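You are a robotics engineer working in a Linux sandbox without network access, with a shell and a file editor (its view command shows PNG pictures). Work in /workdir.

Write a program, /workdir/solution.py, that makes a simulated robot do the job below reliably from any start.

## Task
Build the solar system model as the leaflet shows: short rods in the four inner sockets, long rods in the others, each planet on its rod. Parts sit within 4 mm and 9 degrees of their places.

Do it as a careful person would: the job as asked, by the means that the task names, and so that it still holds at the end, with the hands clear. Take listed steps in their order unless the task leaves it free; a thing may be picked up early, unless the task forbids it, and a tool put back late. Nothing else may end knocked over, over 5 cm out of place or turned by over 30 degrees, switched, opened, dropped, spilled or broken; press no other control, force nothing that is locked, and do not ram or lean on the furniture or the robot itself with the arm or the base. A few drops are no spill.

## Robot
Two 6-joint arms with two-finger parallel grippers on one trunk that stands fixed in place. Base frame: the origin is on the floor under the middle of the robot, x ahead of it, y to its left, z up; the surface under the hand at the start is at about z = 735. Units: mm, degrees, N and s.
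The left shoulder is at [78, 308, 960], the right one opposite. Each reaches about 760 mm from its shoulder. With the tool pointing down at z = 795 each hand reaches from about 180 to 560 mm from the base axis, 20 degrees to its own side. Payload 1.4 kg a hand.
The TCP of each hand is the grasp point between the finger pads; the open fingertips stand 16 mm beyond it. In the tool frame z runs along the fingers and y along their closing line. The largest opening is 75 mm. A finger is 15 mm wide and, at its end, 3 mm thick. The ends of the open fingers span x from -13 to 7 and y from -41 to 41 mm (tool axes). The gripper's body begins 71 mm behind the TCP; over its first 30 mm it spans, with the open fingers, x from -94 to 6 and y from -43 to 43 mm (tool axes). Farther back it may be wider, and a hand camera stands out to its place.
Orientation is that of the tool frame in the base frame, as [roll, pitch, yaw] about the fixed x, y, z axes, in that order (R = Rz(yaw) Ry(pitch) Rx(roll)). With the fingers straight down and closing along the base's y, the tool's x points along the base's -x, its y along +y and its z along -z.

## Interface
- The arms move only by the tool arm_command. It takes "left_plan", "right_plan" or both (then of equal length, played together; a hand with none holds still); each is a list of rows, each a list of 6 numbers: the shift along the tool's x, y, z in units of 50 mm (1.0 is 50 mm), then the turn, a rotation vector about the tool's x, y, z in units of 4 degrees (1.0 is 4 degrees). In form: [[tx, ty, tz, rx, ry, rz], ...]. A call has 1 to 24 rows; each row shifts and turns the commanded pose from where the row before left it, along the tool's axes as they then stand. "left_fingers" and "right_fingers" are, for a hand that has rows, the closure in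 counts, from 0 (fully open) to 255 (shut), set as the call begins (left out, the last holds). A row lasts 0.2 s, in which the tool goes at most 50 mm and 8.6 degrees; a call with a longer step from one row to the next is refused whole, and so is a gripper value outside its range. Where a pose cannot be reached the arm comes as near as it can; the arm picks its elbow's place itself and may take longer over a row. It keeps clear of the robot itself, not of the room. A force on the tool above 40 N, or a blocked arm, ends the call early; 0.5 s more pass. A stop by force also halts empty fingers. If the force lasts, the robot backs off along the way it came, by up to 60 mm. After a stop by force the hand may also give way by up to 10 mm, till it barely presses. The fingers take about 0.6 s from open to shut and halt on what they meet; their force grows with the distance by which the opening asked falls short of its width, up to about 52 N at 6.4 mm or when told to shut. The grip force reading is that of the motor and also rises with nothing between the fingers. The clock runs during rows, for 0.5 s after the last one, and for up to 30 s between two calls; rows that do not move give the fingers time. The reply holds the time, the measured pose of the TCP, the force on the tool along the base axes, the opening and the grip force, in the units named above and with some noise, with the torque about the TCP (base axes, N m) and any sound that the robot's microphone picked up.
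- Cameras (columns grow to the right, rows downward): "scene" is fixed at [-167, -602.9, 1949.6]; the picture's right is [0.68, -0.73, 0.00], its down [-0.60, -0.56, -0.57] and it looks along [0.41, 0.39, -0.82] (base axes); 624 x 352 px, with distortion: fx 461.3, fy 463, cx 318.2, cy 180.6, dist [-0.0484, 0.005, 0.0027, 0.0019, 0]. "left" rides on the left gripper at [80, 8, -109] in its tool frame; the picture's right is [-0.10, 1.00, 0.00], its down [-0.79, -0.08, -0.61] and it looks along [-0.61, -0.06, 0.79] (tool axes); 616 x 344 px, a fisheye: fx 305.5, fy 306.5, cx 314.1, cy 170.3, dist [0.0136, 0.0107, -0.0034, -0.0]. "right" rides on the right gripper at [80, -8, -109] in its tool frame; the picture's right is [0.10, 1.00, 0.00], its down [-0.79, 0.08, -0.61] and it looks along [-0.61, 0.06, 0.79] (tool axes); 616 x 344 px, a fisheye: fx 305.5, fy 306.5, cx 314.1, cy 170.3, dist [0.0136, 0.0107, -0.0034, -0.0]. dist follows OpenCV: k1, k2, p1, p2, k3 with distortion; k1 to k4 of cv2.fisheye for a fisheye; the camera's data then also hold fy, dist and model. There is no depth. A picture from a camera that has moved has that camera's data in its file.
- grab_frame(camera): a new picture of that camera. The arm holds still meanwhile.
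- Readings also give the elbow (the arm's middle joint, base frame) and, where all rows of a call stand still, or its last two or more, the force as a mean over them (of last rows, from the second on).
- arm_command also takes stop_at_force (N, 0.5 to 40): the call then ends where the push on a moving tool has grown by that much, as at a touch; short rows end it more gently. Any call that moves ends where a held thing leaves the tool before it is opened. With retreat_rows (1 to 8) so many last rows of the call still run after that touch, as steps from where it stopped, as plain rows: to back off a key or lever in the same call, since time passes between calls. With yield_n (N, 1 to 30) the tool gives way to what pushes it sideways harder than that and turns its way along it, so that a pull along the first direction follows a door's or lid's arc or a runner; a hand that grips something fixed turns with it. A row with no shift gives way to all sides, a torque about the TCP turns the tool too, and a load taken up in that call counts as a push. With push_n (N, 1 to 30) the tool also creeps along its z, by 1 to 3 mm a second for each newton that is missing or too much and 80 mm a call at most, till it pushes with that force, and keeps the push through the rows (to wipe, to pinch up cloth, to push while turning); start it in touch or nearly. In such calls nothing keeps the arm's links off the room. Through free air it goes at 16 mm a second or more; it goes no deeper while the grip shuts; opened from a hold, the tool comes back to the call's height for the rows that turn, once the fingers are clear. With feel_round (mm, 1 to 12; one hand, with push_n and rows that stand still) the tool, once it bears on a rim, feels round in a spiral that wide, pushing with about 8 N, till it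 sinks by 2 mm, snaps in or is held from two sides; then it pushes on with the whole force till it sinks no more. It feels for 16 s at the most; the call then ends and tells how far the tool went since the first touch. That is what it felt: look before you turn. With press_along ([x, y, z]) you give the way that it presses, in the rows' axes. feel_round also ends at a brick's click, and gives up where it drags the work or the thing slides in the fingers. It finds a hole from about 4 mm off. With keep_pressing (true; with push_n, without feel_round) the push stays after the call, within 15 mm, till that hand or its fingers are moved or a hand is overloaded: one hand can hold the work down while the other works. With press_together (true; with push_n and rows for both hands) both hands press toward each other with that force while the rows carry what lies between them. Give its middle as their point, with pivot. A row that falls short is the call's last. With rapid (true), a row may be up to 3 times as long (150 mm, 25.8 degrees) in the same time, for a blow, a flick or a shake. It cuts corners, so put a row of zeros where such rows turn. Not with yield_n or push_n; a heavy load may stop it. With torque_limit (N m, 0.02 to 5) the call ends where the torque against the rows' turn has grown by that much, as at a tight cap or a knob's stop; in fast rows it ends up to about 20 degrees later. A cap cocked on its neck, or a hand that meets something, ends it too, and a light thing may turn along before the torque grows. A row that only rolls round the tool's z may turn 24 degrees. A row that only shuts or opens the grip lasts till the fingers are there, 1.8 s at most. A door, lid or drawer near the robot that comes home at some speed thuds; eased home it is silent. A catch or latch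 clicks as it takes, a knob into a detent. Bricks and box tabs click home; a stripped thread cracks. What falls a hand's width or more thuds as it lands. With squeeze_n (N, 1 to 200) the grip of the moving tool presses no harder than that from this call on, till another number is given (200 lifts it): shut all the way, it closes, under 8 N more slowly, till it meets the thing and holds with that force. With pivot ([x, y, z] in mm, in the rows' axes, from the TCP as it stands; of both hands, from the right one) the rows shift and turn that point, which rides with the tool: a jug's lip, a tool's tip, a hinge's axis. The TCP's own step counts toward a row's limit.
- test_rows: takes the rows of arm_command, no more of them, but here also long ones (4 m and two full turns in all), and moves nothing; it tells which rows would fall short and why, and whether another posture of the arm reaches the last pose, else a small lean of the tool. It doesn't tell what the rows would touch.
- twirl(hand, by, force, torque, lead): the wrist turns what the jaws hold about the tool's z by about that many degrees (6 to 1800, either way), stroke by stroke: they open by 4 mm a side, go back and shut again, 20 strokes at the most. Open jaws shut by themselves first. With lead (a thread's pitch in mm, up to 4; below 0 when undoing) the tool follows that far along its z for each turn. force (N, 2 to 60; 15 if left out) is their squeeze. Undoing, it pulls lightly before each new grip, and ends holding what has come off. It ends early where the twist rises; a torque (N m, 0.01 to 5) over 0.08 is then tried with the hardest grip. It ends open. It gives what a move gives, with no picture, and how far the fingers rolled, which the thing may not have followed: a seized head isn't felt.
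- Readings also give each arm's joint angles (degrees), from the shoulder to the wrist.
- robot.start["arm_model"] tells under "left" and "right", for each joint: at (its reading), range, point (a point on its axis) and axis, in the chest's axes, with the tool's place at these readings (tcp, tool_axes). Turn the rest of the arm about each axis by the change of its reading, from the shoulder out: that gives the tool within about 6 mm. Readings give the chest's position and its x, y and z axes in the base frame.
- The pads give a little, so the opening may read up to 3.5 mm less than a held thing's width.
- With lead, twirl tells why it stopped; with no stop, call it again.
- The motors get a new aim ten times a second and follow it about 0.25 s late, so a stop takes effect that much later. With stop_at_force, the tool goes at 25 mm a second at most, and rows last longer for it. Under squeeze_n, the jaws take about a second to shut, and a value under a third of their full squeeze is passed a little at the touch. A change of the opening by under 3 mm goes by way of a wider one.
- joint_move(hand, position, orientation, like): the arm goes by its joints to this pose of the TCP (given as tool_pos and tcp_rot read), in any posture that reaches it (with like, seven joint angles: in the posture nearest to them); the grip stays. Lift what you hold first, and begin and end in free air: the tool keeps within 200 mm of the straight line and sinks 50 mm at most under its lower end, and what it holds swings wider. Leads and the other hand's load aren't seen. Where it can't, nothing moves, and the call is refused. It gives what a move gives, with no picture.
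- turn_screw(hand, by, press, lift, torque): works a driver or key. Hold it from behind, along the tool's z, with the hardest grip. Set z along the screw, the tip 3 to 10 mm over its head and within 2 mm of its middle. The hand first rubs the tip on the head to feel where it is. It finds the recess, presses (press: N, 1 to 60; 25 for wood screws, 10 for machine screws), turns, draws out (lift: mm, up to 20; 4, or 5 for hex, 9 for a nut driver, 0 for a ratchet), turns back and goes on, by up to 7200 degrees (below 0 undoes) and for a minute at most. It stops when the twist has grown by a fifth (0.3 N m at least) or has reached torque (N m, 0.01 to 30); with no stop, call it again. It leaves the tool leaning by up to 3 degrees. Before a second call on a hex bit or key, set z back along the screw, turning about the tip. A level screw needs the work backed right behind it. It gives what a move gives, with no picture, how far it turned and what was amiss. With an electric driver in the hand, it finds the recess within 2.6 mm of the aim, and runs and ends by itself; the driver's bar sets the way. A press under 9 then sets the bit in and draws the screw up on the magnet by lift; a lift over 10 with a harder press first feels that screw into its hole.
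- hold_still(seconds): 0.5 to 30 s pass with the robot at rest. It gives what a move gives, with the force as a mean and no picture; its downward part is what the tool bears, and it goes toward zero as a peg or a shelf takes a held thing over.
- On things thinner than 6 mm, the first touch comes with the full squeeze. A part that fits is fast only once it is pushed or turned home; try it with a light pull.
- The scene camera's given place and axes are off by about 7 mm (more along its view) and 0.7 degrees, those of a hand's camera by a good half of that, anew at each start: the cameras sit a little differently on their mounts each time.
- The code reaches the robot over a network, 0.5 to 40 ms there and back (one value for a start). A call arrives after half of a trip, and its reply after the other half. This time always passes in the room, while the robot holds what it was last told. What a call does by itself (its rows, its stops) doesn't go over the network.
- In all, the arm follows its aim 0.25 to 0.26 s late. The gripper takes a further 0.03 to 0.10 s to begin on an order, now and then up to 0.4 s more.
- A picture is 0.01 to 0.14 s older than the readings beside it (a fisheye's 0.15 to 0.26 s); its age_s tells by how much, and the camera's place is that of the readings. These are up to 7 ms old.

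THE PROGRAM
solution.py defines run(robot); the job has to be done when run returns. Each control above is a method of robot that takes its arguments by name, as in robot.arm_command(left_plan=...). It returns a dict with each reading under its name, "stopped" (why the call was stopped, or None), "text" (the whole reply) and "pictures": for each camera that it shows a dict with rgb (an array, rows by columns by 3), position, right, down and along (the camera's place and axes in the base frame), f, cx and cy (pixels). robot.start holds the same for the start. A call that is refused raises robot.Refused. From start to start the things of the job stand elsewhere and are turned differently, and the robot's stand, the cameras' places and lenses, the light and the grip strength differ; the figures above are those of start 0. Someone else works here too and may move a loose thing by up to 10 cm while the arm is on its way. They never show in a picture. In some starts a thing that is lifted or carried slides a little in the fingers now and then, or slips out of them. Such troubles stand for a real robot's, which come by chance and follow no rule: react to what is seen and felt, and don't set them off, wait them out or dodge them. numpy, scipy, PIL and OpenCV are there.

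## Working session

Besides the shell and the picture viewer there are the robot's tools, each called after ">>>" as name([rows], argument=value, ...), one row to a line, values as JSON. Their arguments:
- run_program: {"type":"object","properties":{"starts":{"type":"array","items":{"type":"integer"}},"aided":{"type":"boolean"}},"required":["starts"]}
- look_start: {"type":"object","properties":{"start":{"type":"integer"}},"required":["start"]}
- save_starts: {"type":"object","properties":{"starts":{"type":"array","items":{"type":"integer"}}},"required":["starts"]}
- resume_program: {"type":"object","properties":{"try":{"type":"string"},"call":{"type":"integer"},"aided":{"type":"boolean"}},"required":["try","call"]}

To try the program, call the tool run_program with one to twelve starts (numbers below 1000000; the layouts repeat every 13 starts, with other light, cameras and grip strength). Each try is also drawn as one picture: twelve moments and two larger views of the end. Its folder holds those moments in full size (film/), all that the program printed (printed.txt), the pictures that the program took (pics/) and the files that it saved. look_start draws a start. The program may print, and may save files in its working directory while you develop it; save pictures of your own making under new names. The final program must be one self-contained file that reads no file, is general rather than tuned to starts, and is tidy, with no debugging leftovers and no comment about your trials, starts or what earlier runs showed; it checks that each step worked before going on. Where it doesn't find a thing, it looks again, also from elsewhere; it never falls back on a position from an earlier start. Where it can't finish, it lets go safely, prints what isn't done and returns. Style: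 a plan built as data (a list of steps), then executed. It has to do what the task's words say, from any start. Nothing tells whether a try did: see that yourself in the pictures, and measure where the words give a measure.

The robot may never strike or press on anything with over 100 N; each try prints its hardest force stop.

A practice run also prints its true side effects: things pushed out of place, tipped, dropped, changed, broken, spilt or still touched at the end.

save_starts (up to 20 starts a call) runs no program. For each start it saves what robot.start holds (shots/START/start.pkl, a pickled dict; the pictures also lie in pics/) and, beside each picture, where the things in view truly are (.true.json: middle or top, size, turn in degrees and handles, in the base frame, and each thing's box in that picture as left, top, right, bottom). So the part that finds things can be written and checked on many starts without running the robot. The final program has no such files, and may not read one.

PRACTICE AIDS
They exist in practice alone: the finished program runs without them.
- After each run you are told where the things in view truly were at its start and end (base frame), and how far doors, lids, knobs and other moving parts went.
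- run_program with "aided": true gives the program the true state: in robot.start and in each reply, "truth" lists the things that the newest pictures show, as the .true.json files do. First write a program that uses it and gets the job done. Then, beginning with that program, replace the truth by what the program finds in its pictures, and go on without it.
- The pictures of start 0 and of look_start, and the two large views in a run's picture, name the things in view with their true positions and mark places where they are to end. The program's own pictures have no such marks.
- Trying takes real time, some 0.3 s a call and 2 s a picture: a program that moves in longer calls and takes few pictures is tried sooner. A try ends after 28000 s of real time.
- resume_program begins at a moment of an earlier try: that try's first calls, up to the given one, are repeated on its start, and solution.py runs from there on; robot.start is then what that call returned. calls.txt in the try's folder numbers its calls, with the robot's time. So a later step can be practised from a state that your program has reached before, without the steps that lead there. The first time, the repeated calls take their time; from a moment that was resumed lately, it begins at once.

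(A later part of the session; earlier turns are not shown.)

```bash
cd /workdir; cat src/f_things.py src/g_world.py src/h_hand.py
```

```text
# ---------------------------------------------------------------- the things of the job

WOOD = np.array([170.0, 150.0, 120.0])
SOCKETS = {"Mercury": (-11.84, 54.88), "Venus": (-43.03, -50.43), "Earth": (-73.77, 19.18), "Mars": (28.68, -81.60),
           "Jupiter": (66.16, 71.67), "Saturn": (101.64, -38.40), "Uranus": (-75.00, 91.65),
           "Neptune": (-38.46, -121.57)}


def at(xy, z):
    return np.array([xy[0], xy[1], z], float)


def ramp(value, zero, one):
    return np.clip((value - zero) / (one - zero), 0, 1)


class View(Picture):
    """A picture of a hand's camera, balanced so that the table has its usual colour."""

    def __init__(self, data, hand):
        super().__init__(data)
        self.hand, self.width = hand.name, hand.width
        self.read = self.given @ inv(hand.given_mount)
        self.raw = self.rgb
        self.prepare(hand.balance, hand.estimate.mount[hand.name])

    def prepare(self, balance, mount):
        self.rgb = (self.raw * balance).astype(np.float32)
        smooth = cv2.GaussianBlur(self.rgb, (0, 0), 0.7)
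        self.warmth, self.green = np.moveaxis(chroma(smooth), -1, 0).copy()
        self.light = np.log((smooth.mean(2) + 6) / np.float32(WOOD.mean() + 6))
        self.blocked = hand_mask(self, mount, self.width)

    def cool(self):
        return -self.warmth / 0.4

    def navy(self):
        return ramp(self.warmth, -0.15, -0.4) * ramp(self.light, -0.3, -0.6)

    def slate(self):
        return ramp(self.warmth, 0.1, -0.1) * ramp(self.warmth, -0.65, -0.45) * ramp(self.green, -0.08, -0.02)

    def orange(self):
        return ramp(self.warmth, 0.8, 1.3)

    def white(self):
        return ramp(self.warmth, 0.3, 0.18) * ramp(self.light, -0.3, -0.05)


class Base:
    """The disc with the sun and the eight sockets."""

    name, yaws = "base", [0]
    RADIUS, TOP, SOCKET_TOP, SOCKET_RADIUS = 140.0, 17.3, 33.6, 7.25
    SUN, SUN_RADIUS = np.array([0.0, 0.0, 30.0]), 32.0
    likeness = staticmethod(View.cool)

    def patches(self):
        """Points where a colour is expected (weight over 0) or not expected, for the first search."""
        def ring(*radii):
            return np.vstack([circle(np.zeros(3), UP, radius, 24).points for radius in radii])
        return [(View.navy, self.TOP, ring(65, 95, 120), 0.45), (View.navy, self.TOP, ring(165), -0.3),
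                (View.orange, 35, ring(8, 18), 0.25)]

    def outline(self, eye, sockets=True):
        sun = ball_outline(eye, self.SUN, self.SUN_RADIUS, 60, 9).flipped()
        edges = [circle(UP * self.TOP, UP, self.RADIUS, 200, 8), sun[sun.points[:, 2] > self.TOP]]
        for i, xy in enumerate(SOCKETS.values() if sockets else ()):
            post = post_outline(eye, at(xy, self.TOP), at(xy, self.SOCKET_TOP), self.SOCKET_RADIUS, 24, 5, i)
            edges += [edge.flipped() for edge in post]
        return joined(edges)

    def solids(self):
        return [(self.SUN, self.SUN, self.SUN_RADIUS - 0.5)] + [
            (at(xy, self.TOP), at(xy, self.SOCKET_TOP - 5), self.SOCKET_RADIUS - 0.5) for xy in SOCKETS.values()]

    def distance(self, p):
        return slab_distance(np.hypot(p[..., 0], p[..., 1]) - self.RADIUS, p[..., 2] - self.TOP)


def slab_distance(aside, above):
    return np.where((aside > 0) & (above > 0), np.hypot(aside, above), np.maximum(aside, above))


class Board:
    """A flat board with eight wooden posts on it."""

    TOP, yaws = 8.0, range(-90, 90, 4)
    likeness = staticmethod(View.cool)

    def __init__(self, name, half, places, posts):
        self.name, self.half, self.posts = name, np.array(half), posts
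        self.places = list(itertools.product(*places))

    def patches(self):
        def border(by):
            x, y = self.half + by
            return np.array([(a * x, b * y, 0) for a in np.linspace(-1, 1, 11) for b in np.linspace(-1, 1, 5)
                             if abs(a) == 1 or abs(b) == 1])
        return [(View.slate, self.TOP, np.vstack([border(-8), border(-45)]), 0.55),
                (View.slate, self.TOP, border(12), -0.45)]

    def outline(self, eye):
        edges = []
        for k, way in enumerate(np.array([[1.0, 0, 0], [-1, 0, 0], [0, 1, 0], [0, -1, 0]])):
            out, length = self.half[k // 2], self.half[1 - k // 2]
            middle, along = way * out + UP * (0 if eye @ way > out else self.TOP), np.cross(UP, way) * (length - 2)
            edges.append(segment(middle - along, middle + along, way, int(length / 5), 8 + k))
        low, high, radius = self.posts[0]
        for i, xy in enumerate(self.places):
            post = post_outline(eye, at(xy, low), at(xy, high), radius, 20, int((high - low) / 4), i)
            edges += [edge.flipped() for edge in post[:3 if len(self.posts) == 1 else 2]]
        return joined(edges)

    def solids(self):
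        return [(at(xy, low), at(xy, high - 0.6 * radius), radius - 0.5)
                for xy in self.places for low, high, radius in self.posts]

    def distance(self, p):
        return slab_distance((np.abs(p[..., :2]) - self.half).max(-1), p[..., 2] - self.TOP)


class Leaflet:
    """The leaning board with the leaflet; its origin is the middle of its lower edge."""

    name, yaws = "leaflet", range(-48, 49, 4)
    HALF, FOOT, RISE = 211.5, np.array([0.0, 0.0, 3.0]), np.array([149.5, 0.0, 262.0])

    @staticmethod
    def likeness(view):
        return (view.light - 1.5 * view.warmth) / 0.3

    def patches(self):
        def row(share, ys):
            return np.array([self.FOOT + share * self.RISE + [0, y, 0] for y in ys])
        lower = np.linspace(-200, 200, 21)
        patches = [(View.white, 12, row(0.035, lower), 0.25), (View.white, 0, row(-0.08, lower), -0.25)]
        for share in (0.1, 0.25, 0.45, 0.7):
            z = self.FOOT[2] + share * self.RISE[2]
            patches += [(View.white, z, row(share, [-203, -140, -70, 0, 70, 140, 203]), 0.0625),
                        (View.white, z, row(share, [-235, -223, 223, 235]), -0.0625)]
        return patches

    def outline(self, eye):
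        a, b = self.FOOT + [0, self.HALF, 0], self.FOOT - [0, self.HALF, 0]
        return joined([segment(a, b, -self.RISE, 50, 0), segment(a + self.RISE, b + self.RISE, self.RISE, 40, 1),
                       segment(a, a + self.RISE, [0, 1, 0], 40, 2), segment(b, b + self.RISE, [0, -1, 0], 40, 3)])

    def solids(self):
        return []

    def distance(self, p):
        face = unit(np.cross(self.RISE, [0, 1, 0]))
        before = np.maximum((p - self.FOOT) @ face, p[..., 2] - self.FOOT[2] - self.RISE[2])
        return slab_distance(np.abs(p[..., 1]) - self.HALF, before)


BASE, LEAFLET = Base(), Leaflet()
RACK = Board("rack", (119.6, 54.4), ((-90, -30, 30, 90), (-30, 30)), [(8, 24, 7.4)])
TRAY = Board("tray", (149.2, 79.4), ((-114, -38, 38, 114), (-43, 43)), [(8, 16, 7.14), (16, 24, 3.9)])
FIXTURES = (BASE, RACK, TRAY, LEAFLET)


# ---------------------------------------------------------------- what is known of the table

class World:
    """The fixtures (in the estimate) and the loose parts, and how pictures update them."""

    def __init__(self, estimate):
        self.estimate = estimate
        self.parts = []

    def fixtures(self):
        return [(f, self.estimate.fixture(f.name)) for f in FIXTURES if self.estimate.knows(f.name)]

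    def solids(self, without=()):
        """Everything that stands up from the table, as capsules."""
        solids = [(carry(T, a), carry(T, b), radius) for f, T in self.fixtures() for a, b, radius in f.solids()]
        for part in self.parts:
            if part not in without:
                solids += part.solids(self)
        return solids

    def place(self, view):
        view.pose = self.estimate.true_tool(view.hand, view.read)[0] @ self.estimate.mount[view.hand]
        return view

    def search(self, views, fixture, cell=5.0):
        """The likeliest place of a fixture on the table by its colours, and how well they match (1 at best)."""
        xs, ys = np.arange(0, 1050, cell), np.arange(-750, 750, cell)
        grid = np.stack(np.meshgrid(xs, ys, indexing="ij"), -1)
        layers = []
        for colour, z, points, weight in fixture.patches():
            total, count = np.zeros((2, len(xs), len(ys)), np.float32)
            for view in views:
                pixels = self.place(view).project(np.dstack([grid, np.full(grid.shape[:2], TABLE + z)]))
                seen = view.inside(pixels, 1) & (view.sample(pixels, view.blocked) < 0.5)
                total += seen * (2 * view.sample(pixels, colour(view)) - 1)
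                count += seen
            layers.append((np.pad(total / np.maximum(count, 1), 60) * (weight / len(points)), points))
        best = (-1.0, None)
        for yaw in fixture.yaws:
            score = np.zeros(grid.shape[:2], np.float32)
            for layer, points in layers:
                for i, j in np.round((points @ turn(UP, yaw).T)[:, :2] / cell).astype(int) + 60:
                    score += layer[i:i + len(xs), j:j + len(ys)]
            i, j = np.unravel_index(np.argmax(score), score.shape)
            if score[i, j] > best[0]:
                best = (float(score[i, j]), frame(turn(UP, yaw), [xs[i], ys[j], TABLE]))
        return best

    def fit(self, view, fixture, guess, spread, reaches, **shape):
        """Fits a fixture's outline, as far as nothing hides it, to a picture."""
        to_own = inv(self.estimate.fixture(fixture.name))
        solids = [(carry(to_own, a), carry(to_own, b), radius) for a, b, radius in self.solids()]

        def outline_of(eye):
            outline = fixture.outline(eye, **shape)
            return outline[~hidden(eye, outline.points, solids)]

        return fit_pose(view, guess, spread, outline_of, reaches, fixture.likeness(view), view.blocked)

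    def turn_base(self, view, pose):
        """Turns the base about its middle till its sockets lie on the brass spots of the picture."""
        turns = [frame(turn(UP, yaw), np.zeros(3)) for yaw in np.arange(0, 360, 1.5)]
        spots = np.vstack([circle(at(xy, 28), UP, 4, 6).points for xy in SOCKETS.values()])
        pixels = view.pixels(np.array([carry(pose @ T, spots) for T in turns]))
        brass = view.sample(pixels, ramp(view.warmth, 0.0, 0.5)) * view.inside(pixels) * (
            view.sample(pixels, view.blocked) < 0.5)
        return pose @ turns[np.argmax(brass.sum(1))]

    def track(self, view, fixture, anew=False):
        """Corrects the estimate by a fixture's edges in a picture. Returns the fit, or None if it is poor."""
        self.estimate.moved(view.hand, view.read)
        guess, H = self.estimate.expected(view.hand, view.read, fixture.name)
        spread = 2 * H @ self.estimate.P @ H.T + np.diag([1.0] * 3 + [0.3 * DEGREE] * 3) ** 2
        points = fixture.outline(inv(guess)[:3, 3]).points[::10]
        points = carry(guess, points)[view.inside(view.pixels(carry(guess, points)))]
        if not len(points):
            return None
        moves = np.concatenate([np.tile(np.eye(3), (len(points), 1, 1)),
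                                np.cross(np.eye(3), (points - guess[:3, 3])[:, None]).transpose(0, 2, 1)], 2)
        doubt = np.sqrt(np.einsum("nij,jk,nik->n", moves, spread, moves)) / np.linalg.norm(points, axis=1)
        widest = np.clip(1.5 * view.focal[0] * np.median(doubt), 6, 24)
        reaches = [reach for reach in (24, 16, 12, 8, 6, 4, 3, 2) if reach <= widest]
        if anew and fixture is BASE:
            guess = self.turn_base(view, self.fit(view, BASE, guess, spread, reaches, sockets=False).pose)
            reaches = (6, 4, 3, 2)
        fit = self.fit(view, fixture, guess, spread, reaches)
        if fit.hits < 40 or fit.share < 0.55:
            return None
        if anew:
            self.estimate.put(fixture.name, self.place(view).pose @ fit.pose)
        self.estimate.update(view.hand, view.read, fixture.name, fit)
        self.place(view)
        return fit


# ---------------------------------------------------------------- moving one hand

class Hand:
    """Drives one arm. Its joints trail their command by a play, which every move takes up beforehand."""

    PLAY = np.radians([0.25, 0.70, 0.43, 0.36, 0.41, 0.35])
    ROW_MM, ROW_DEGREES, ROWS = 40.0, 7.0, 24

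    def __init__(self, robot, name, estimate):
        self.robot, self.name, self.estimate = robot, name, estimate
        self.chain = estimate.chains[name]
        self.side = 1 if name == "left" else -1
        self.load = None
        self.take(robot.start)
        self.command = self.q.copy()
        self.given_mount = inv(self.read) @ Picture(robot.start["pictures"][name]).given
        self.balance = np.ones(3)
        estimate.mount[name] = self.given_mount

    def calibrate(self, views):
        """Learns from these views how the camera sits beside the fingers and what colour cast it has."""
        spread = np.diag([3.5, 2.5, 5.0] + [0.3 * DEGREE] * 3) ** 2
        nominal = inv(self.given_mount)
        prior, pose = np.linalg.inv(spread), nominal
        for reaches in ((20, 14, 10, 8, 6, 4, 3, 2), (4, 3, 2)):
            information, pull = prior, np.zeros(6)
            for view in views:
                dark = -np.log(cv2.GaussianBlur(view.raw, (0, 0), 0.7).max(2) + 10) / 0.6
                fit = fit_pose(view, pose, spread, lambda eye: finger_outline(view.width), reaches, dark)
                if fit.share > 0.6:
                    information = information + fit.information
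                    pull = pull + fit.pull + fit.information @ gap(fit.pose, nominal)
            pose = nudged(nominal, np.linalg.solve(information, pull))
        self.estimate.mount[self.name] = inv(pose)
        table = np.mgrid[300:700:8.0, -600:350:8.0, TABLE:TABLE + 1].reshape(3, -1).T
        colours = np.vstack([view.sample(pixels[view.inside(pixels)], view.raw) for view in views
                             for pixels in [view.project(table)] if view.inside(pixels).any()])
        self.balance = WOOD / np.median(colours[colours.sum(1) > np.median(colours.sum(1))], 0)
        for view in views:
            view.prepare(self.balance, inv(pose))

    def look(self):
        view = View(self.robot.grab_frame(camera=self.name)["pictures"][self.name], self)
        self.read, self.q = view.read, self.chain.solve(view.read)
        return view

    def take(self, reply):
        self.reply = reply
        self.read = frame(from_euler(reply[self.name + "_tcp_rot"]), reply[self.name + "_tool_pos"])
        self.q = self.chain.solve(self.read)
        self.width = reply[self.name + "_gripper_width"]
        self.force = np.array(reply[self.name + "_force"], float)

    @property
    def pose(self):
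        """Where the tool truly is."""
        return self.estimate.true_tool(self.name, self.read)[0]

    def joints_for(self, pose):
        return self.chain.solve(self.estimate.reading_for(self.name, pose))

    def rows(self, commands):
        """The rows that lead the command through these joint angles."""
        rows, last = [], self.chain.forward(self.command)[0]
        for q in commands:
            pose = self.chain.forward(q)[0]
            step = gap(pose, last)
            count = int(max(norm(step[:3]) / 49, norm(step[3:]) / DEGREE / 8.4)) + 1
            for _ in range(count):
                R = last[:3, :3].T
                rows.append(np.concatenate([R @ step[:3] / 50, R @ step[3:] / DEGREE / 4]) / count)
                last = nudged(last, step / count)
        return [[float(value) for value in row] for row in rows]

    def send(self, commands, fingers=None, **options):
        """Plays joint commands as they are; tells whether they ran to their end."""
        rows = self.rows(commands)
        if fingers is not None:
            options[self.name + "_fingers"] = int(round(np.clip(255 * (1 - fingers / OPEN), 0, 255)))
        for first in range(0, len(rows), self.ROWS):
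            self.take(self.robot.arm_command(**{self.name + "_plan": rows[first:first + self.ROWS]}, **options))
            if self.reply["stopped"]:
                self.command = self.q.copy()
                return False
        self.command = np.array(commands[-1])
        return True

    def follow(self, path, free=True, **options):
        """Leads the joints along a path. After a free move the play is known to be taken up."""
        lag, anchor, commands = np.clip(self.command - self.q, -self.PLAY, self.PLAY), self.q.copy(), []
        slid = np.zeros(6, bool)
        for q in path:
            way = q - anchor
            share = np.clip(np.abs(way) / (0.08 * DEGREE), 0, 1) ** 2
            lag = lag + share * (np.sign(way) * self.PLAY - lag)
            slid |= share >= 1
            anchor = np.where(share >= 1, q, anchor)
            commands.append(q + lag)
        done = self.send(commands, **options)
        if done and free:
            self.command = self.q + np.where(slid, lag, np.clip(self.command - self.q, -self.PLAY, self.PLAY))
        return done

    def paced(self, corners, pace=1.0):
        """A path through these joint angles that starts and ends gently."""
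        corners = np.array([self.q, *corners])
        steps = [gap(self.chain.forward(b)[0], self.chain.forward(a)[0]) for a, b in zip(corners, corners[1:])]
        lengths = [max(norm(s[:3]) / self.ROW_MM, norm(s[3:]) / DEGREE / self.ROW_DEGREES,
                       np.abs(d).max() / DEGREE / 9, 1e-6) for s, d in zip(steps, np.diff(corners, axis=0))]
        along = np.concatenate([[0], np.cumsum(lengths)]) / pace
        count = int(along[-1]) + 3
        speeds = np.minimum(np.minimum(np.arange(count) + 0.5, count - 0.6 - np.arange(count)) / 1.5, 1)
        at = np.cumsum(speeds) / speeds.sum() * along[-1]
        return np.stack([np.interp(at, along, column) for column in corners.T], 1)

    def line(self, pose, step=8.0):
        """A path on which the tool goes straight to a pose, step mm a row."""
        start = self.pose
        way = gap(pose, start)
        count = int(max(norm(way[:3]) / step, norm(way[3:]) / DEGREE / 4)) + 1
        return [self.joints_for(nudged(start, way * (i + 1) / count)) for i in range(count)]

    def wait(self, rows=1, **options):
        return self.send([self.command] * rows, **options)
```

```bash
cd /workdir; cat dev/build.sh dev/hook.py dev/lib.py dev/s1.py dev/s2.py dev/p5.py dev/tt.py dev/mont.py 2>/dev/null; ls *.py
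```

```text
#!/bin/bash
# usage: build.sh probe.py  -> library + dev helpers + probe ; no argument -> the final program
cd /workdir
if [ -z "$1" ]; then cat src/[a-z]_*.py > solution.py; else cat src/[a-z]_*.py dev/hook.py "$@" > solution.py; fi
python3 -c "import ast;ast.parse(open('/workdir/solution.py').read())" && wc -l solution.py

import pickle, time, traceback
np.set_printoptions(precision=2,suppress=True,linewidth=200)
_out=open('out.txt','w')
def log(*a):
    _out.write(' '.join(str(x) for x in a)+'\n'); _out.flush()
import glob,pickle,sys,os
_g=globals()
for f in sorted(glob.glob('/workdir/src/[a-y]_*.py')):
    exec(compile(open(f).read(),f,'exec'),_g)
np.set_printoptions(precision=2,suppress=True,linewidth=170)
def load(p): return pickle.load(open(p,'rb'))
def show(pic,pts,s=2,gain=1.3,cols=((0,255,0),(0,0,255),(255,0,255),(255,255,0))):
    im=cv2.resize(np.clip(pic.rgb[...,::-1]*gain,0,255).astype('uint8'),None,fx=s,fy=s,interpolation=cv2.INTER_CUBIC)
    for P,c in zip(pts,cols):
        for p in np.asarray(P).reshape(-1,2):
            if np.all(np.abs(p)<5000): cv2.circle(im,tuple(int(round(v)) for v in ((p+0.5)*s-0.5)*16),16,c,-1,cv2.LINE_AA,4)
    return im
def grid(ims,cols,out='/workdir/v/a.png'):
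    ims=list(ims)
    while len(ims)%cols: ims.append(ims[0]*0)
    cv2.imwrite(out,np.vstack([np.hstack(ims[i:i+cols]) for i in range(0,len(ims),cols)]))
def plot(series,w=300,h=220,title='',lim=None):
    im=np.full((h,w,3),255,'uint8'); A=np.concatenate([np.column_stack(s[:2]) for s in series]); lo,hi=A.min(0),A.max(0)
    if lim is not None: lo,hi=np.array(lim[0],float),np.array(lim[1],float)
    f=lambda p:tuple(int(v) for v in ((p[0]-lo[0])/(hi[0]-lo[0]+1e-9)*(w-20)+10,h-10-(p[1]-lo[1])/(hi[1]-lo[1]+1e-9)*(h-30)))
    cv2.line(im,f((lo[0],0)),f((hi[0],0)),(200,200,200));cv2.line(im,f((0,lo[1])),f((0,hi[1])),(200,200,200))
    for s,c in zip(series,((0,0,255),(255,0,0),(0,160,0),(0,0,0),(255,0,255),(0,160,255))):
        for p in zip(*s[:2]): cv2.circle(im,f(p),2,c,-1)
    cv2.putText(im,f'{title} x{lo[0]:.1f}..{hi[0]:.1f} y{lo[1]:.1f}..{hi[1]:.1f}',(4,12),0,.4,(0,0,0)); cv2.rectangle(im,(0,0),(w-1,h-1),(0,0,0)); return im
SURVEYS=sorted(glob.glob('/workdir/runs/00[78]_start*/log.pkl'),key=lambda f:int(f.split('start')[1].split('/')[0])%13)
def readpose(r,h): return frame(from_euler(r[h+'_tcp_rot']),r[h+'_tool_pos'])
TN={'small grey':'Mercury','cream':'Venus','blue and green':'Earth','red':'Mars','striped orange':'Jupiter','ringed yellow':'Saturn','teal':'Uranus','dark blue':'Neptune'}
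def tname(t): return TN.get(t['name'].replace(' planet',''),t['name'])
from lib import *
import time
class Fake:
    def __init__(s,start): s.start=start
def survey(f,verbose=True):
    L=load(f); R=Fake(L['start'])
    E=Estimate({h:Chain(R.start['arm_model'][h],np.array([0,0,960.])) for h in HANDS}); W=World(E)
    H={h:Hand(R,h,E) for h in HANDS}; V={}; truth={}
    for h in HANDS:
        V[h]=[]
        for e in L['log']:
            for t in e['truth']:
                if 'rod' not in t['name'] or 'board' in t['name']: truth[tname(t)]=t
            if e['hand']==h and e['tag']!='shape': H[h].take(e['read']); v=View(e['pic'],H[h]); v.tag=e['tag']; V[h].append(v)
        H[h].calibrate(V[h])
        if verbose: print(h,'mount',gap(E.mount[h],H[h].given_mount)*[1,1,1,57.3,57.3,57.3])
    out=[]
    for h in ('right','left'):
        sc=[W.search([v],BASE) for v in V[h]]; order=np.argsort([-s[0] for s in sc]); v=V[h][order[0]]
        if h=='right': E.put('base',sc[order[0]][1]); ft=W.track(v,BASE,anew=True)
        else:
            ft=W.track(v,BASE)
        out.append(f'{h} base {np.array([s[0] for s in sc])} {ft and round(ft.share,2)}')
        for i in order[1:]:
            ft=W.track(V[h][i],BASE); out.append(str(ft and round(ft.share,2)))
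    al=V['right']+V['left']
    for fx in (TRAY,RACK,LEAFLET):
        s,T=W.search(al,fx); E.put(fx.name,T); E.P[E.index[fx.name],E.index[fx.name]]=np.array([10,10,.06])**2; out.append(f'\n  {fx.name} {s:.2f} {T[:2,3]}')
        for v in al:
            ft=W.track(v,fx); out.append(str(ft and round(ft.share,2)))
        out.append(str(E.x[E.index[fx.name]]*[1,1,57.3]))
    if verbose: print(f[14:25],*out)
    return L,E,W,H,V,truth
if __name__=='__main__':
    ims=[]
    for f in SURVEYS:
        t0=time.time(); L,E,W,H,V,truth=survey(f)
        b=truth['solar system base']; G=frame(turn(UP,b['yaw']+90),[*b['centre'][:2],735])@inv(E.fixture('base'))
        print('  base',E.x[E.index['base']]*[1,1,57.3],b['centre'],b['yaw']+90,[(n,(G@E.fixture(k))[:2,3]-truth[n]['centre'][:2]) for k,n in(('tray','planet board'),('rack','rod board')) if n in truth],round(time.time()-t0,1))
        v=W.place(V['right'][2]); ims.append(show(v,[v.project(carry(T,fx.outline(carry(inv(T),v.pose[:3,3])).points)) for fx,T in W.fixtures()],1,1))
    grid(ims,3)
from s1 import *
def align(E,L,truth):
    rods=np.mean([t['centre'] for t in {tuple(t['centre']):t for e in L['log'] for t in e['truth'] if t['name'] in('short rod','long rod')}.values()],0)
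    A=np.array([E.fixture('base')[:3,3],E.fixture('rack')[:3,3]]); B=np.array([[*truth['solar system base']['centre'][:2],735],[*rods[:2],735]])
    R=swing(A[1]-A[0],B[1]-B[0]); return frame(R,B.mean(0)-R@A.mean(0))
if __name__=='__main__':
  out=[]
  for f in SURVEYS:
    L,E,W,H,V,truth=survey(f,False); G=align(E,L,truth); out.append((L,E,W,V,truth,G))
    s=f[14:25]+f' {np.degrees(rotvec((G@E.fixture("base"))[:3,:3]))[2]-truth["solar system base"]["yaw"]-90:.1f}'
    for h in HANDS:
        rd=readpose(L['start'],h); s+=f' {h} {gap(G@E.true_tool(h,rd)[0],rd)[:3].round(0)}'
        rd=frame(aimed(0,0),[400,150 if h=='left' else -150,800]); s+=f' {gap(G@E.true_tool(h,rd)[0],rd)[:3].round(0)} {np.degrees(E.x[E.index[h]][:6]).round(1)}'
    print(s)
  pickle.dump([(E.x,E.P,E.index,E.mount,G) for L,E,W,V,truth,G in out],open('dev/surveys.pkl','wb'))
def run(robot):
    E=Estimate({h:Chain(robot.start['arm_model'][h],np.array([0,0,960.])) for h in HANDS})
    H={h:Hand(robot,h,E) for h in HANDS}; L=[]
    def go(h,p,yaw,pitch,roll=0,**k):
        T=frame(aimed(yaw,pitch,roll),p); q=H[h].joints_for(T)
        H[h].follow(H[h].paced([q]),**k); log(h,p,'room',H[h].chain.room(q),'err',gap(H[h].pose,T)*[1,1,1,57,57,57],H[h].reply['stopped'],H[h].reply['time'])
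    def snap(h,tag):
        r=robot.grab_frame(camera=h); L.append(dict(hand=h,tag=tag,pic=r['pictures'][h],truth=r.get('truth'),read={k:v for k,v in H[h].reply.items() if k not in('text','truth','pictures')}))
    go('left',(290,470,1020),0,5)
    go('right',(260,-290,980),0,0); snap('right','a')
    go('right',(400,-330,970),0,10,fingers=0); snap('right','b')
    go('right',(420,-170,1000),15,25); snap('right','c')
    go('right',(330,-70,980),25,5); snap('right','d')
    go('right',(290,-470,1020),0,5)
    go('left',(350,90,980),-20,5,fingers=75); snap('left','e')
    go('left',(340,260,990),0,5,fingers=0); snap('left','f')
    go('left',(420,130,1010),-10,25); snap('left','g')
    if L[0]['truth'] and robot.start['left_tool_pos'][0]<222:
        go('left',(380,130,1050),-80,55,fingers=40)
        for y,p,r in((0,10,0),(90,0,0),(45,45,0),(80,60,0),(-30,20,0)):
            go('right',(400,-90,1030),y,p,r,fingers=40); snap('left','shape'); L[-1]['other']=H['right'].read
    pickle.dump(dict(start=robot.start,log=L),open('log.pkl','wb'))
mont.py
solution.py
tt.py
```

View /workdir/start0/pics/000_scene.png

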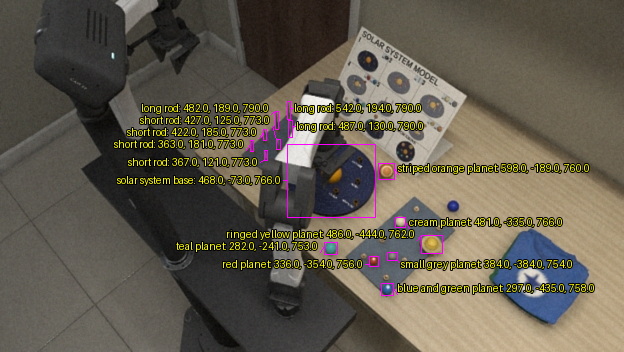

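```bash
cd /workdir; cat tt.py mont.py; python3 tt.py 0; ls runs/008_start13 runs/008_start13/pics; cat dev/s3.py; cat dev/p6.py
```

```text
import json,sys,pickle
def truth(i):
    d={}
    for c in ['scene','right','left']:
        for t in json.load(open(f'shots/{i}/pics/000_{c}.true.json'))['things']:
            d[(t['name'],tuple(t['centre']))]=t
    return [d[k] for k in sorted(d)]
if __name__=='__main__':
  for i in map(int,sys.argv[1:]):
    s=pickle.load(open(f'shots/{i}/start.pkl','rb'))
    print('--',i,s['left_tool_pos'],s['right_tool_pos'],s['pictures']['scene']['position'],s['chest position'])
    for t in truth(i):
        if 'rod' in t['name'] and i>1: continue
        print('  ',t['name'][:14].ljust(14),t['centre'],t['size'],t['yaw'],t['tilt'],t['foot_top_z'],{k:v for k,v in t.items() if k not in('name','centre','size','yaw','tilt','foot_top_z','box')} or '')
import cv2,sys,numpy as np,os
def mont(files,out,cols=2,s=1.5):
    ims=[]
    for f in files:
        im=cv2.imread(f)[:344,:616]
        im=cv2.resize(im,None,fx=s,fy=s,interpolation=cv2.INTER_CUBIC)
        cv2.putText(im,os.path.basename(f),(5,15),0,0.5,(0,255,255),1)
        ims.append(im)
    while len(ims)%cols: ims.append(ims[0]*0)
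    cv2.imwrite(out,np.vstack([np.hstack(ims[i:i+cols]) for i in range(0,len(ims),cols)]))
if __name__=='__main__':
    mont(sys.argv[3:],'v/m.png',int(sys.argv[1]),float(sys.argv[2]))
-- 0 [290.6, 424.3, 1019.1] [293.6, -157.7, 1021.4] [-167.  -602.9 1949.6] [-0.1, 0.1, 960.2]
   blue and green [297.0, -435.0, 758.0] [32.0, 32.0, 30.0] -39.0 0 [743.0, 773.0] 
   cream planet   [481.0, -335.0, 766.0] [31.0, 31.0, 29.0] -94.0 0 [751.0, 780.0] 
   long rod       [482.0, 189.0, 790.0] [8.0, 8.0, 95.0] -86.0 0 [743.0, 838.0] 
   long rod       [487.0, 130.0, 790.0] [8.0, 8.0, 95.0] -86.0 0 [743.0, 838.0] 
   long rod       [542.0, 194.0, 790.0] [8.0, 8.0, 95.0] -86.0 0 [743.0, 838.0] 
   long rod       [546.0, 134.0, 790.0] [8.0, 8.0, 95.0] -86.0 0 [743.0, 838.0] 
   red planet     [336.0, -354.0, 756.0] [27.0, 27.0, 25.0] 4.0 0 [743.0, 768.0] 
   ringed yellow  [486.0, -444.0, 762.0] [58.0, 58.0, 39.0] 90.0 0 [743.0, 782.0] 
   short rod      [363.0, 181.0, 773.0] [8.0, 8.0, 60.0] -86.0 0 [743.0, 803.0] 
   short rod      [367.0, 121.0, 773.0] [8.0, 8.0, 60.0] -86.0 0 [743.0, 803.0] 
   short rod      [422.0, 185.0, 773.0] [8.0, 8.0, 60.0] -86.0 0 [743.0, 803.0] 
   short rod      [427.0, 125.0, 773.0] [8.0, 8.0, 60.0] -86.0 0 [743.0, 803.0] 
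   small grey pla [384.0, -384.0, 754.0] [24.0, 24.0, 22.0] -58.0 0 [743.0, 765.0] 
   solar system b [468.0, -73.0, 766.0] [280.0, 280.0, 62.0] -87.0 0 [735.0, 797.0] 
   striped orange [598.0, -189.0, 760.0] [50.0, 50.0, 49.0] -19.0 41 [718.0, 801.0] 
   teal planet    [282.0, -241.0, 753.0] [37.0, 37.0, 36.0] 5.0 0 [735.0, 771.0] 
runs/008_start13:
calls.txt
film
film.png
log.pkl
out.txt
pics
printed.txt
solution.py

runs/008_start13/pics:
000_left.json
000_left.png
000_right.json
000_right.png
000_scene.json
000_scene.png
003_right.json
003_right.png
005_right.json
005_right.png
008_right.json
008_right.png
010_right.json
010_right.png
014_left.json
014_left.png
016_left.json
016_left.png
018_left.json
018_left.png
from s2 import *
RAD=dict(Mercury=12,Venus=15.5,Earth=16,Mars=13.5,Jupiter=25,Saturn=20,Uranus=18.5,Neptune=17.5)
rows=[]; stats={n:[] for n in RAD}; keep=[]
for f in SURVEYS:
    L,E,W,H,V,truth=survey(f,False); G=align(E,L,truth); row=[]
    print(f[14:25],G[:2,3],np.degrees(rotvec(G[:3,:3]))[2].round(1),[n for n in RAD if n not in truth])
    al=[W.place(v) for v in V['right']+V['left']]; keep.append((f,E,al,truth,G))
    for n,r in RAD.items():
        crop=np.zeros((100,100,3),'uint8')
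        if n in truth:
            c=carry(inv(G),truth[n]['centre']); best=0
            for v in al:
                o=ball_outline(v.pose[:3,3],c,r*.6,12).points; px=v.project(o)
                if v.inside(px,6).all() and v.sample(px,v.blocked).max()<.5:
                    stats[n].append([np.median(v.sample(px,im)) for im in(v.warmth,v.green,v.light)])
                    sz=np.ptp(px[:,0])
                    if sz>best:
                        best=sz; m=v.project(c); s=sz*1.4
                        crop=np.clip(cv2.warpAffine(v.rgb,np.array([[s/50,0,m[0]-s],[0,s/50,m[1]-s]]),(100,100),flags=cv2.INTER_CUBIC|cv2.WARP_INVERSE_MAP)[...,::-1]*1.2,0,255).astype('uint8')
        row.append(crop)
    rows.append(np.vstack(row))
cv2.imwrite('v/a.png',np.hstack(rows)); pickle.dump(keep,open('dev/keep.pkl','wb'))
for n,s in stats.items():
    if s: print(n,len(s),np.percentile(s,[3,50,97],axis=0).T.tolist().__repr__() and np.percentile(s,[3,50,97],axis=0).T.round(2).tolist())
def run(robot):
    E=Estimate({h:Chain(robot.start['arm_model'][h],np.array([0,0,960.])) for h in HANDS})
    H={h:Hand(robot,h,E) for h in HANDS}; L=[]
    def go(h,p,yaw,pitch,roll=0,**k):
        T=frame(aimed(yaw,pitch,roll),p); q=H[h].joints_for(T)
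        H[h].follow(H[h].paced([q]),**k)
    go('left',(290,470,1020),0,5)
    h=H['right']
    go('right',(330,-250,950),0,0)
    for y in(-300,-100):
      for z in (755,850):
        for yaw,pitch in((0,0),(90,0),(0,-20),(90,20)):
            pts=[(330,y,z)]+[(x,y,z) for x in range(290,90,-10)]
            qs=[h.joints_for(frame(aimed(yaw,pitch),p)) for p in pts]
            rows=[]; last=h.chain.forward(h.command)[0]
            for p in pts:
                T=frame(aimed(yaw,pitch),p); D=inv(last)@T; last=T
                rows.append([*map(float,D[:3,3]/50),*map(float,np.degrees(rotvec(D[:3,:3]))/4)])
            t=robot.test_rows(right_plan=rows)['text']
            log(y,z,yaw,pitch,'room',np.array([h.chain.room(q) for q in qs[1::2]]).round(0),t[:330])
    for p,yaw,pitch in(((400,-250,1000),100,20),((420,-150,900),120,30),((380,-450,1000),-60,30)):
        go('right',p,yaw,pitch); v=h.look(); L.append(v)
    pickle.dump([(v.raw,v.given) for v in L],open('log.pkl','wb'))
```

```bash
cd /workdir; python3 mont.py 2 1.3 runs/008_start13/pics/003_right.png runs/008_start13/pics/005_right.png runs/008_start13/pics/008_right.png runs/008_start13/pics/010_right.png runs/008_start13/pics/014_left.png runs/008_start13/pics/018_left.png; python3 tt.py 1 2 3 4 5 6 7 8 9 10 11 12 | grep -v " rod" | cut -c1-100
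```

```text
-- 1 [221.7, 509.7, 988.4] [271.5, -20.1, 960.1] [ 223.5 -152.4 1804.7] [-0.2, 0.0, 960.0]
   blue and green [345.0, -194.0, 758.0] [32.0, 32.0, 30.0] -71.0 0 [743.0, 773.0] 
   cream planet   [678.0, -149.0, 750.0] [31.0, 31.0, 29.0] 117.0 0 [735.0, 764.0] 
   red planet     [372.0, -45.0, 747.0] [27.0, 27.0, 25.0] -19.0 155 [729.0, 766.0] 
   ringed yellow  [631.0, -284.0, 754.0] [58.0, 58.0, 39.0] 77.0 0 [735.0, 774.0] 
   small grey pla [364.0, -242.0, 754.0] [24.0, 24.0, 22.0] 11.0 0 [743.0, 765.0] 
   solar system b [501.0, 130.0, 766.0] [280.0, 280.0, 62.0] -94.0 0 [735.0, 797.0] 
   striped orange [572.0, -113.0, 768.0] [50.0, 50.0, 49.0] 31.0 0 [743.0, 792.0] 
   teal planet    [411.0, -180.0, 761.0] [37.0, 37.0, 36.0] -112.0 0 [743.0, 779.0] 
-- 2 [298.6, 148.4, 981.1] [285.2, -433.3, 957.0] [ -70.6 1295.1 1777.9] [0.2, -0.2, 959.8]
   blue and green [361.0, -216.0, 758.0] [32.0, 32.0, 30.0] 127.0 0 [743.0, 773.0] 
   cream planet   [647.0, -233.0, 750.0] [31.0, 31.0, 29.0] -51.0 0 [735.0, 764.0] 
   red planet     [323.0, -120.0, 748.0] [27.0, 27.0, 25.0] -81.0 0 [735.0, 760.0] 
   ringed yellow  [535.0, -339.0, 754.0] [58.0, 58.0, 39.0] 45.0 0 [735.0, 774.0] 
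   small grey pla [343.0, -299.0, 754.0] [24.0, 24.0, 22.0] 41.0 0 [743.0, 765.0] 
   solar system b [464.0, 70.0, 766.0] [280.0, 280.0, 62.0] -95.0 0 [735.0, 797.0] 
   striped orange [545.0, -146.0, 768.0] [50.0, 50.0, 49.0] 75.0 0 [743.0, 792.0] 
   teal planet    [397.0, -155.0, 761.0] [37.0, 37.0, 36.0] -151.0 0 [743.0, 779.0] 
-- 3 [270.1, 286.8, 1008.2] [302.7, -392.7, 985.2] [ -14.1  892.1 2245.7] [0.0, 0.1, 960.0]
   blue and green [280.0, -170.0, 750.0] [32.0, 32.0, 30.0] -171.0 0 [735.0, 765.0] 
   cream planet   [537.0, -300.0, 750.0] [31.0, 31.0, 29.0] -107.0 0 [735.0, 764.0] 
   red planet     [336.0, -181.0, 756.0] [27.0, 27.0, 25.0] -148.0 0 [743.0, 768.0] 
   ringed yellow  [463.0, -107.0, 763.0] [58.0, 58.0, 39.0] 12.0 39 [725.0, 801.0] 
   small grey pla [277.0, -1.0, 746.0] [24.0, 24.0, 22.0] -135.0 0 [735.0, 757.0] 
   solar system b [474.0, 104.0, 766.0] [280.0, 280.0, 62.0] -90.0 0 [735.0, 797.0] 
   striped orange [628.0, -228.0, 760.0] [50.0, 50.0, 49.0] -164.0 0 [735.0, 784.0] 
   teal planet    [376.0, -349.0, 753.0] [37.0, 37.0, 36.0] 125.0 46 [723.0, 784.0] 
-- 4 [251.6, 477.4, 981.4] [272.6, -447.5, 956.6] [ 307.8  691.5 1578.8] [0.0, 0.0, 960.1]
   blue and green [351.0, -245.0, 758.0] [32.0, 32.0, 30.0] -106.0 0 [743.0, 773.0] 
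   cream planet   [713.0, -221.0, 750.0] [31.0, 31.0, 29.0] 120.0 62 [724.0, 776.0] 
   red planet     [365.0, -191.0, 756.0] [27.0, 27.0, 25.0] -83.0 0 [743.0, 768.0] 
   ringed yellow  [525.0, -263.0, 762.0] [58.0, 58.0, 39.0] -171.0 0 [743.0, 782.0] 
   small grey pla [464.0, -382.0, 746.0] [24.0, 24.0, 22.0] -17.0 0 [735.0, 757.0] 
   solar system b [496.0, 3.0, 766.0] [280.0, 280.0, 62.0] -99.0 0 [735.0, 797.0] 
   striped orange [632.0, -372.0, 760.0] [50.0, 50.0, 49.0] 149.0 0 [735.0, 784.0] 
   teal planet    [406.0, -391.0, 753.0] [37.0, 37.0, 36.0] -76.0 0 [735.0, 771.0] 
-- 5 [311.7, 111.1, 960.1] [302.5, -138.8, 993.9] [  93.2 -899.5 1244.8] [-0.1, -0.0, 960.0]
   blue and green [251.0, -348.0, 758.0] [32.0, 32.0, 30.0] -19.0 0 [743.0, 773.0] 
   cream planet   [415.0, -252.0, 758.0] [31.0, 31.0, 29.0] -170.0 0 [743.0, 772.0] 
   red planet     [230.0, -257.0, 748.0] [27.0, 27.0, 25.0] 143.0 0 [735.0, 760.0] 
   ringed yellow  [494.0, -445.0, 754.0] [58.0, 58.0, 39.0] 169.0 0 [735.0, 774.0] 
   small grey pla [282.0, -437.0, 746.0] [24.0, 24.0, 22.0] 73.0 0 [735.0, 757.0] 
   solar system b [374.0, -17.0, 766.0] [280.0, 280.0, 62.0] -91.0 0 [735.0, 797.0] 
   striped orange [509.0, -277.0, 776.0] [50.0, 50.0, 49.0] -90.0 0 [751.0, 800.0] 
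   teal planet    [337.0, -258.0, 761.0] [37.0, 37.0, 36.0] 6.0 0 [743.0, 779.0] 
-- 6 [337.5, 205.5, 958.8] [354.1, -172.4, 959.2] [ 339.4  735.4 1401.1] [-0.1, -0.0, 960.0]
   blue and green [216.0, -293.0, 758.0] [32.0, 32.0, 30.0] 140.0 0 [743.0, 773.0] 
   cream planet   [385.0, -196.0, 758.0] [31.0, 31.0, 29.0] -86.0 0 [743.0, 772.0] 
   red planet     [174.0, -238.0, 748.0] [27.0, 27.0, 25.0] 161.0 0 [735.0, 760.0] 
   ringed yellow  [387.0, -389.0, 754.0] [58.0, 58.0, 39.0] -65.0 0 [735.0, 774.0] 
   small grey pla [223.0, -379.0, 746.0] [24.0, 24.0, 22.0] 52.0 0 [735.0, 757.0] 
   solar system b [363.0, 22.0, 766.0] [280.0, 280.0, 62.0] -91.0 0 [735.0, 797.0] 
   striped orange [512.0, -391.0, 760.0] [50.0, 50.0, 49.0] 135.0 0 [735.0, 784.0] 
   teal planet    [259.0, -223.0, 761.0] [37.0, 37.0, 36.0] 28.0 0 [743.0, 779.0] 
-- 7 [314.9, 240.4, 1007.2] [316.9, -99.7, 959.5] [  107.  -1168.7  1100.2] [-0.0, 0.1, 960.0]
   blue and green [219.0, -297.0, 750.0] [32.0, 32.0, 30.0] -176.0 154 [728.0, 772.0] 
   cream planet   [560.0, -236.0, 750.0] [31.0, 31.0, 29.0] -106.0 0 [735.0, 764.0] 
   red planet     [259.0, -175.0, 756.0] [27.0, 27.0, 25.0] -55.0 0 [743.0, 768.0] 
   ringed yellow  [433.0, -263.0, 770.0] [58.0, 58.0, 39.0] -90.0 0 [751.0, 790.0] 
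   small grey pla [278.0, -353.0, 746.0] [24.0, 24.0, 22.0] -32.0 0 [735.0, 757.0] 
   solar system b [411.0, 51.0, 766.0] [280.0, 280.0, 62.0] -91.0 0 [735.0, 797.0] 
   striped orange [472.0, -156.0, 768.0] [50.0, 50.0, 49.0] 47.0 0 [743.0, 792.0] 
   teal planet    [338.0, -152.0, 761.0] [37.0, 37.0, 36.0] -169.0 0 [743.0, 779.0] 
-- 8 [232.6, 492.3, 1011.8] [266.8, -64.2, 989.4] [  -46.2 -1321.3  1802.2] [-0.0, 0.1, 960.0]
   blue and green [258.0, -270.0, 758.0] [32.0, 32.0, 30.0] 107.0 0 [743.0, 773.0] 
   cream planet   [564.0, -257.0, 750.0] [31.0, 31.0, 29.0] 72.0 0 [735.0, 764.0] 
   red planet     [232.0, -333.0, 748.0] [27.0, 27.0, 25.0] -59.0 0 [735.0, 760.0] 
   ringed yellow  [542.0, -334.0, 754.0] [58.0, 58.0, 39.0] -6.0 0 [735.0, 774.0] 
   small grey pla [309.0, -222.0, 754.0] [24.0, 24.0, 22.0] 30.0 0 [743.0, 765.0] 
   solar system b [406.0, 79.0, 766.0] [280.0, 280.0, 62.0] -93.0 0 [735.0, 797.0] 
   striped orange [541.0, -152.0, 768.0] [50.0, 50.0, 49.0] -178.0 0 [743.0, 792.0] 
   teal planet    [250.0, -120.0, 753.0] [37.0, 37.0, 36.0] 129.0 0 [735.0, 771.0] 
-- 9 [330.3, 215.7, 998.2] [279.9, -439.6, 956.7] [ 114.7  727.  1378.4] [-0.0, 0.2, 959.9]
   blue and green [260.0, -320.0, 750.0] [32.0, 32.0, 30.0] 78.0 0 [735.0, 765.0] 
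   cream planet   [523.0, -282.0, 758.0] [31.0, 31.0, 29.0] 26.0 0 [743.0, 772.0] 
   red planet     [258.0, -204.0, 756.0] [27.0, 27.0, 25.0] 140.0 0 [743.0, 768.0] 
   ringed yellow  [525.0, -356.0, 754.0] [58.0, 58.0, 39.0] 13.0 0 [735.0, 774.0] 
   small grey pla [233.0, -258.0, 746.0] [24.0, 24.0, 22.0] -129.0 0 [735.0, 757.0] 
   solar system b [412.0, 37.0, 766.0] [280.0, 280.0, 62.0] -90.0 0 [735.0, 797.0] 
   striped orange [509.0, -177.0, 776.0] [50.0, 50.0, 49.0] -90.0 0 [751.0, 800.0] 
   teal planet    [354.0, -146.0, 761.0] [37.0, 37.0, 36.0] -2.0 0 [743.0, 779.0] 
-- 10 [325.3, 81.1, 959.2] [304.1, -134.6, 988.7] [  -5.5 -891.9 1132.2] [-0.1, -0.1, 960.0]
   blue and green [255.0, -317.0, 758.0] [32.0, 32.0, 30.0] -113.0 0 [743.0, 773.0] 
   cream planet   [408.0, -214.0, 750.0] [31.0, 31.0, 29.0] 67.0 0 [735.0, 764.0] 
   red planet     [227.0, -237.0, 748.0] [27.0, 27.0, 25.0] -147.0 0 [735.0, 760.0] 
   ringed yellow  [455.0, -459.0, 754.0] [58.0, 58.0, 39.0] 167.0 0 [735.0, 774.0] 
   small grey pla [322.0, -444.0, 746.0] [24.0, 24.0, 22.0] 78.0 0 [735.0, 757.0] 
   solar system b [409.0, -24.0, 766.0] [280.0, 280.0, 62.0] -91.0 0 [735.0, 797.0] 
   striped orange [526.0, -300.0, 768.0] [50.0, 50.0, 49.0] -179.0 0 [743.0, 792.0] 
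   teal planet    [352.0, -301.0, 761.0] [37.0, 37.0, 36.0] -137.0 0 [743.0, 779.0] 
-- 11 [303.4, 545.7, 959.6] [276.8, -441.4, 956.9] [  43.5 -457.  1645.1] [-0.3, -0.0, 959.9]
   blue and green [360.0, -175.0, 750.0] [32.0, 32.0, 30.0] 5.0 0 [735.0, 765.0] 
   cream planet   [543.0, -392.0, 750.0] [31.0, 31.0, 29.0] 31.0 0 [735.0, 764.0] 
   red planet     [297.0, -396.0, 748.0] [27.0, 27.0, 25.0] -100.0 0 [735.0, 760.0] 
   ringed yellow  [480.0, -275.0, 762.0] [58.0, 58.0, 39.0] 31.0 0 [743.0, 782.0] 
   small grey pla [377.0, -285.0, 754.0] [24.0, 24.0, 22.0] -95.0 0 [743.0, 765.0] 
   solar system b [459.0, 21.0, 766.0] [280.0, 280.0, 62.0] -87.0 0 [735.0, 797.0] 
   striped orange [559.0, -227.0, 776.0] [50.0, 50.0, 49.0] -90.0 0 [751.0, 800.0] 
   teal planet    [362.0, -394.0, 753.0] [37.0, 37.0, 36.0] -57.0 0 [735.0, 771.0] 
-- 12 [342.3, 196.1, 958.8] [323.3, -81.4, 959.3] [ 168.8 -836.  1132.5] [-0.2, 0.1, 960.1]
   blue and green [246.0, -329.0, 750.0] [32.0, 32.0, 30.0] -99.0 0 [735.0, 765.0] 
   cream planet   [456.0, -254.0, 758.0] [31.0, 31.0, 29.0] -179.0 0 [743.0, 772.0] 
   red planet     [292.0, -154.0, 756.0] [27.0, 27.0, 25.0] -26.0 0 [743.0, 768.0] 
   ringed yellow  [531.0, -297.0, 762.0] [58.0, 58.0, 39.0] -135.0 0 [743.0, 782.0] 
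   small grey pla [237.0, -80.0, 746.0] [24.0, 24.0, 22.0] -82.0 0 [735.0, 757.0] 
   solar system b [416.0, 64.0, 766.0] [280.0, 280.0, 62.0] -89.0 0 [735.0, 797.0] 
   striped orange [576.0, -106.0, 759.0] [50.0, 50.0, 49.0] 142.0 106 [719.0, 799.0] 
   teal planet    [305.0, -248.0, 761.0] [37.0, 37.0, 36.0] -169.0 0 [743.0, 779.0] 
```

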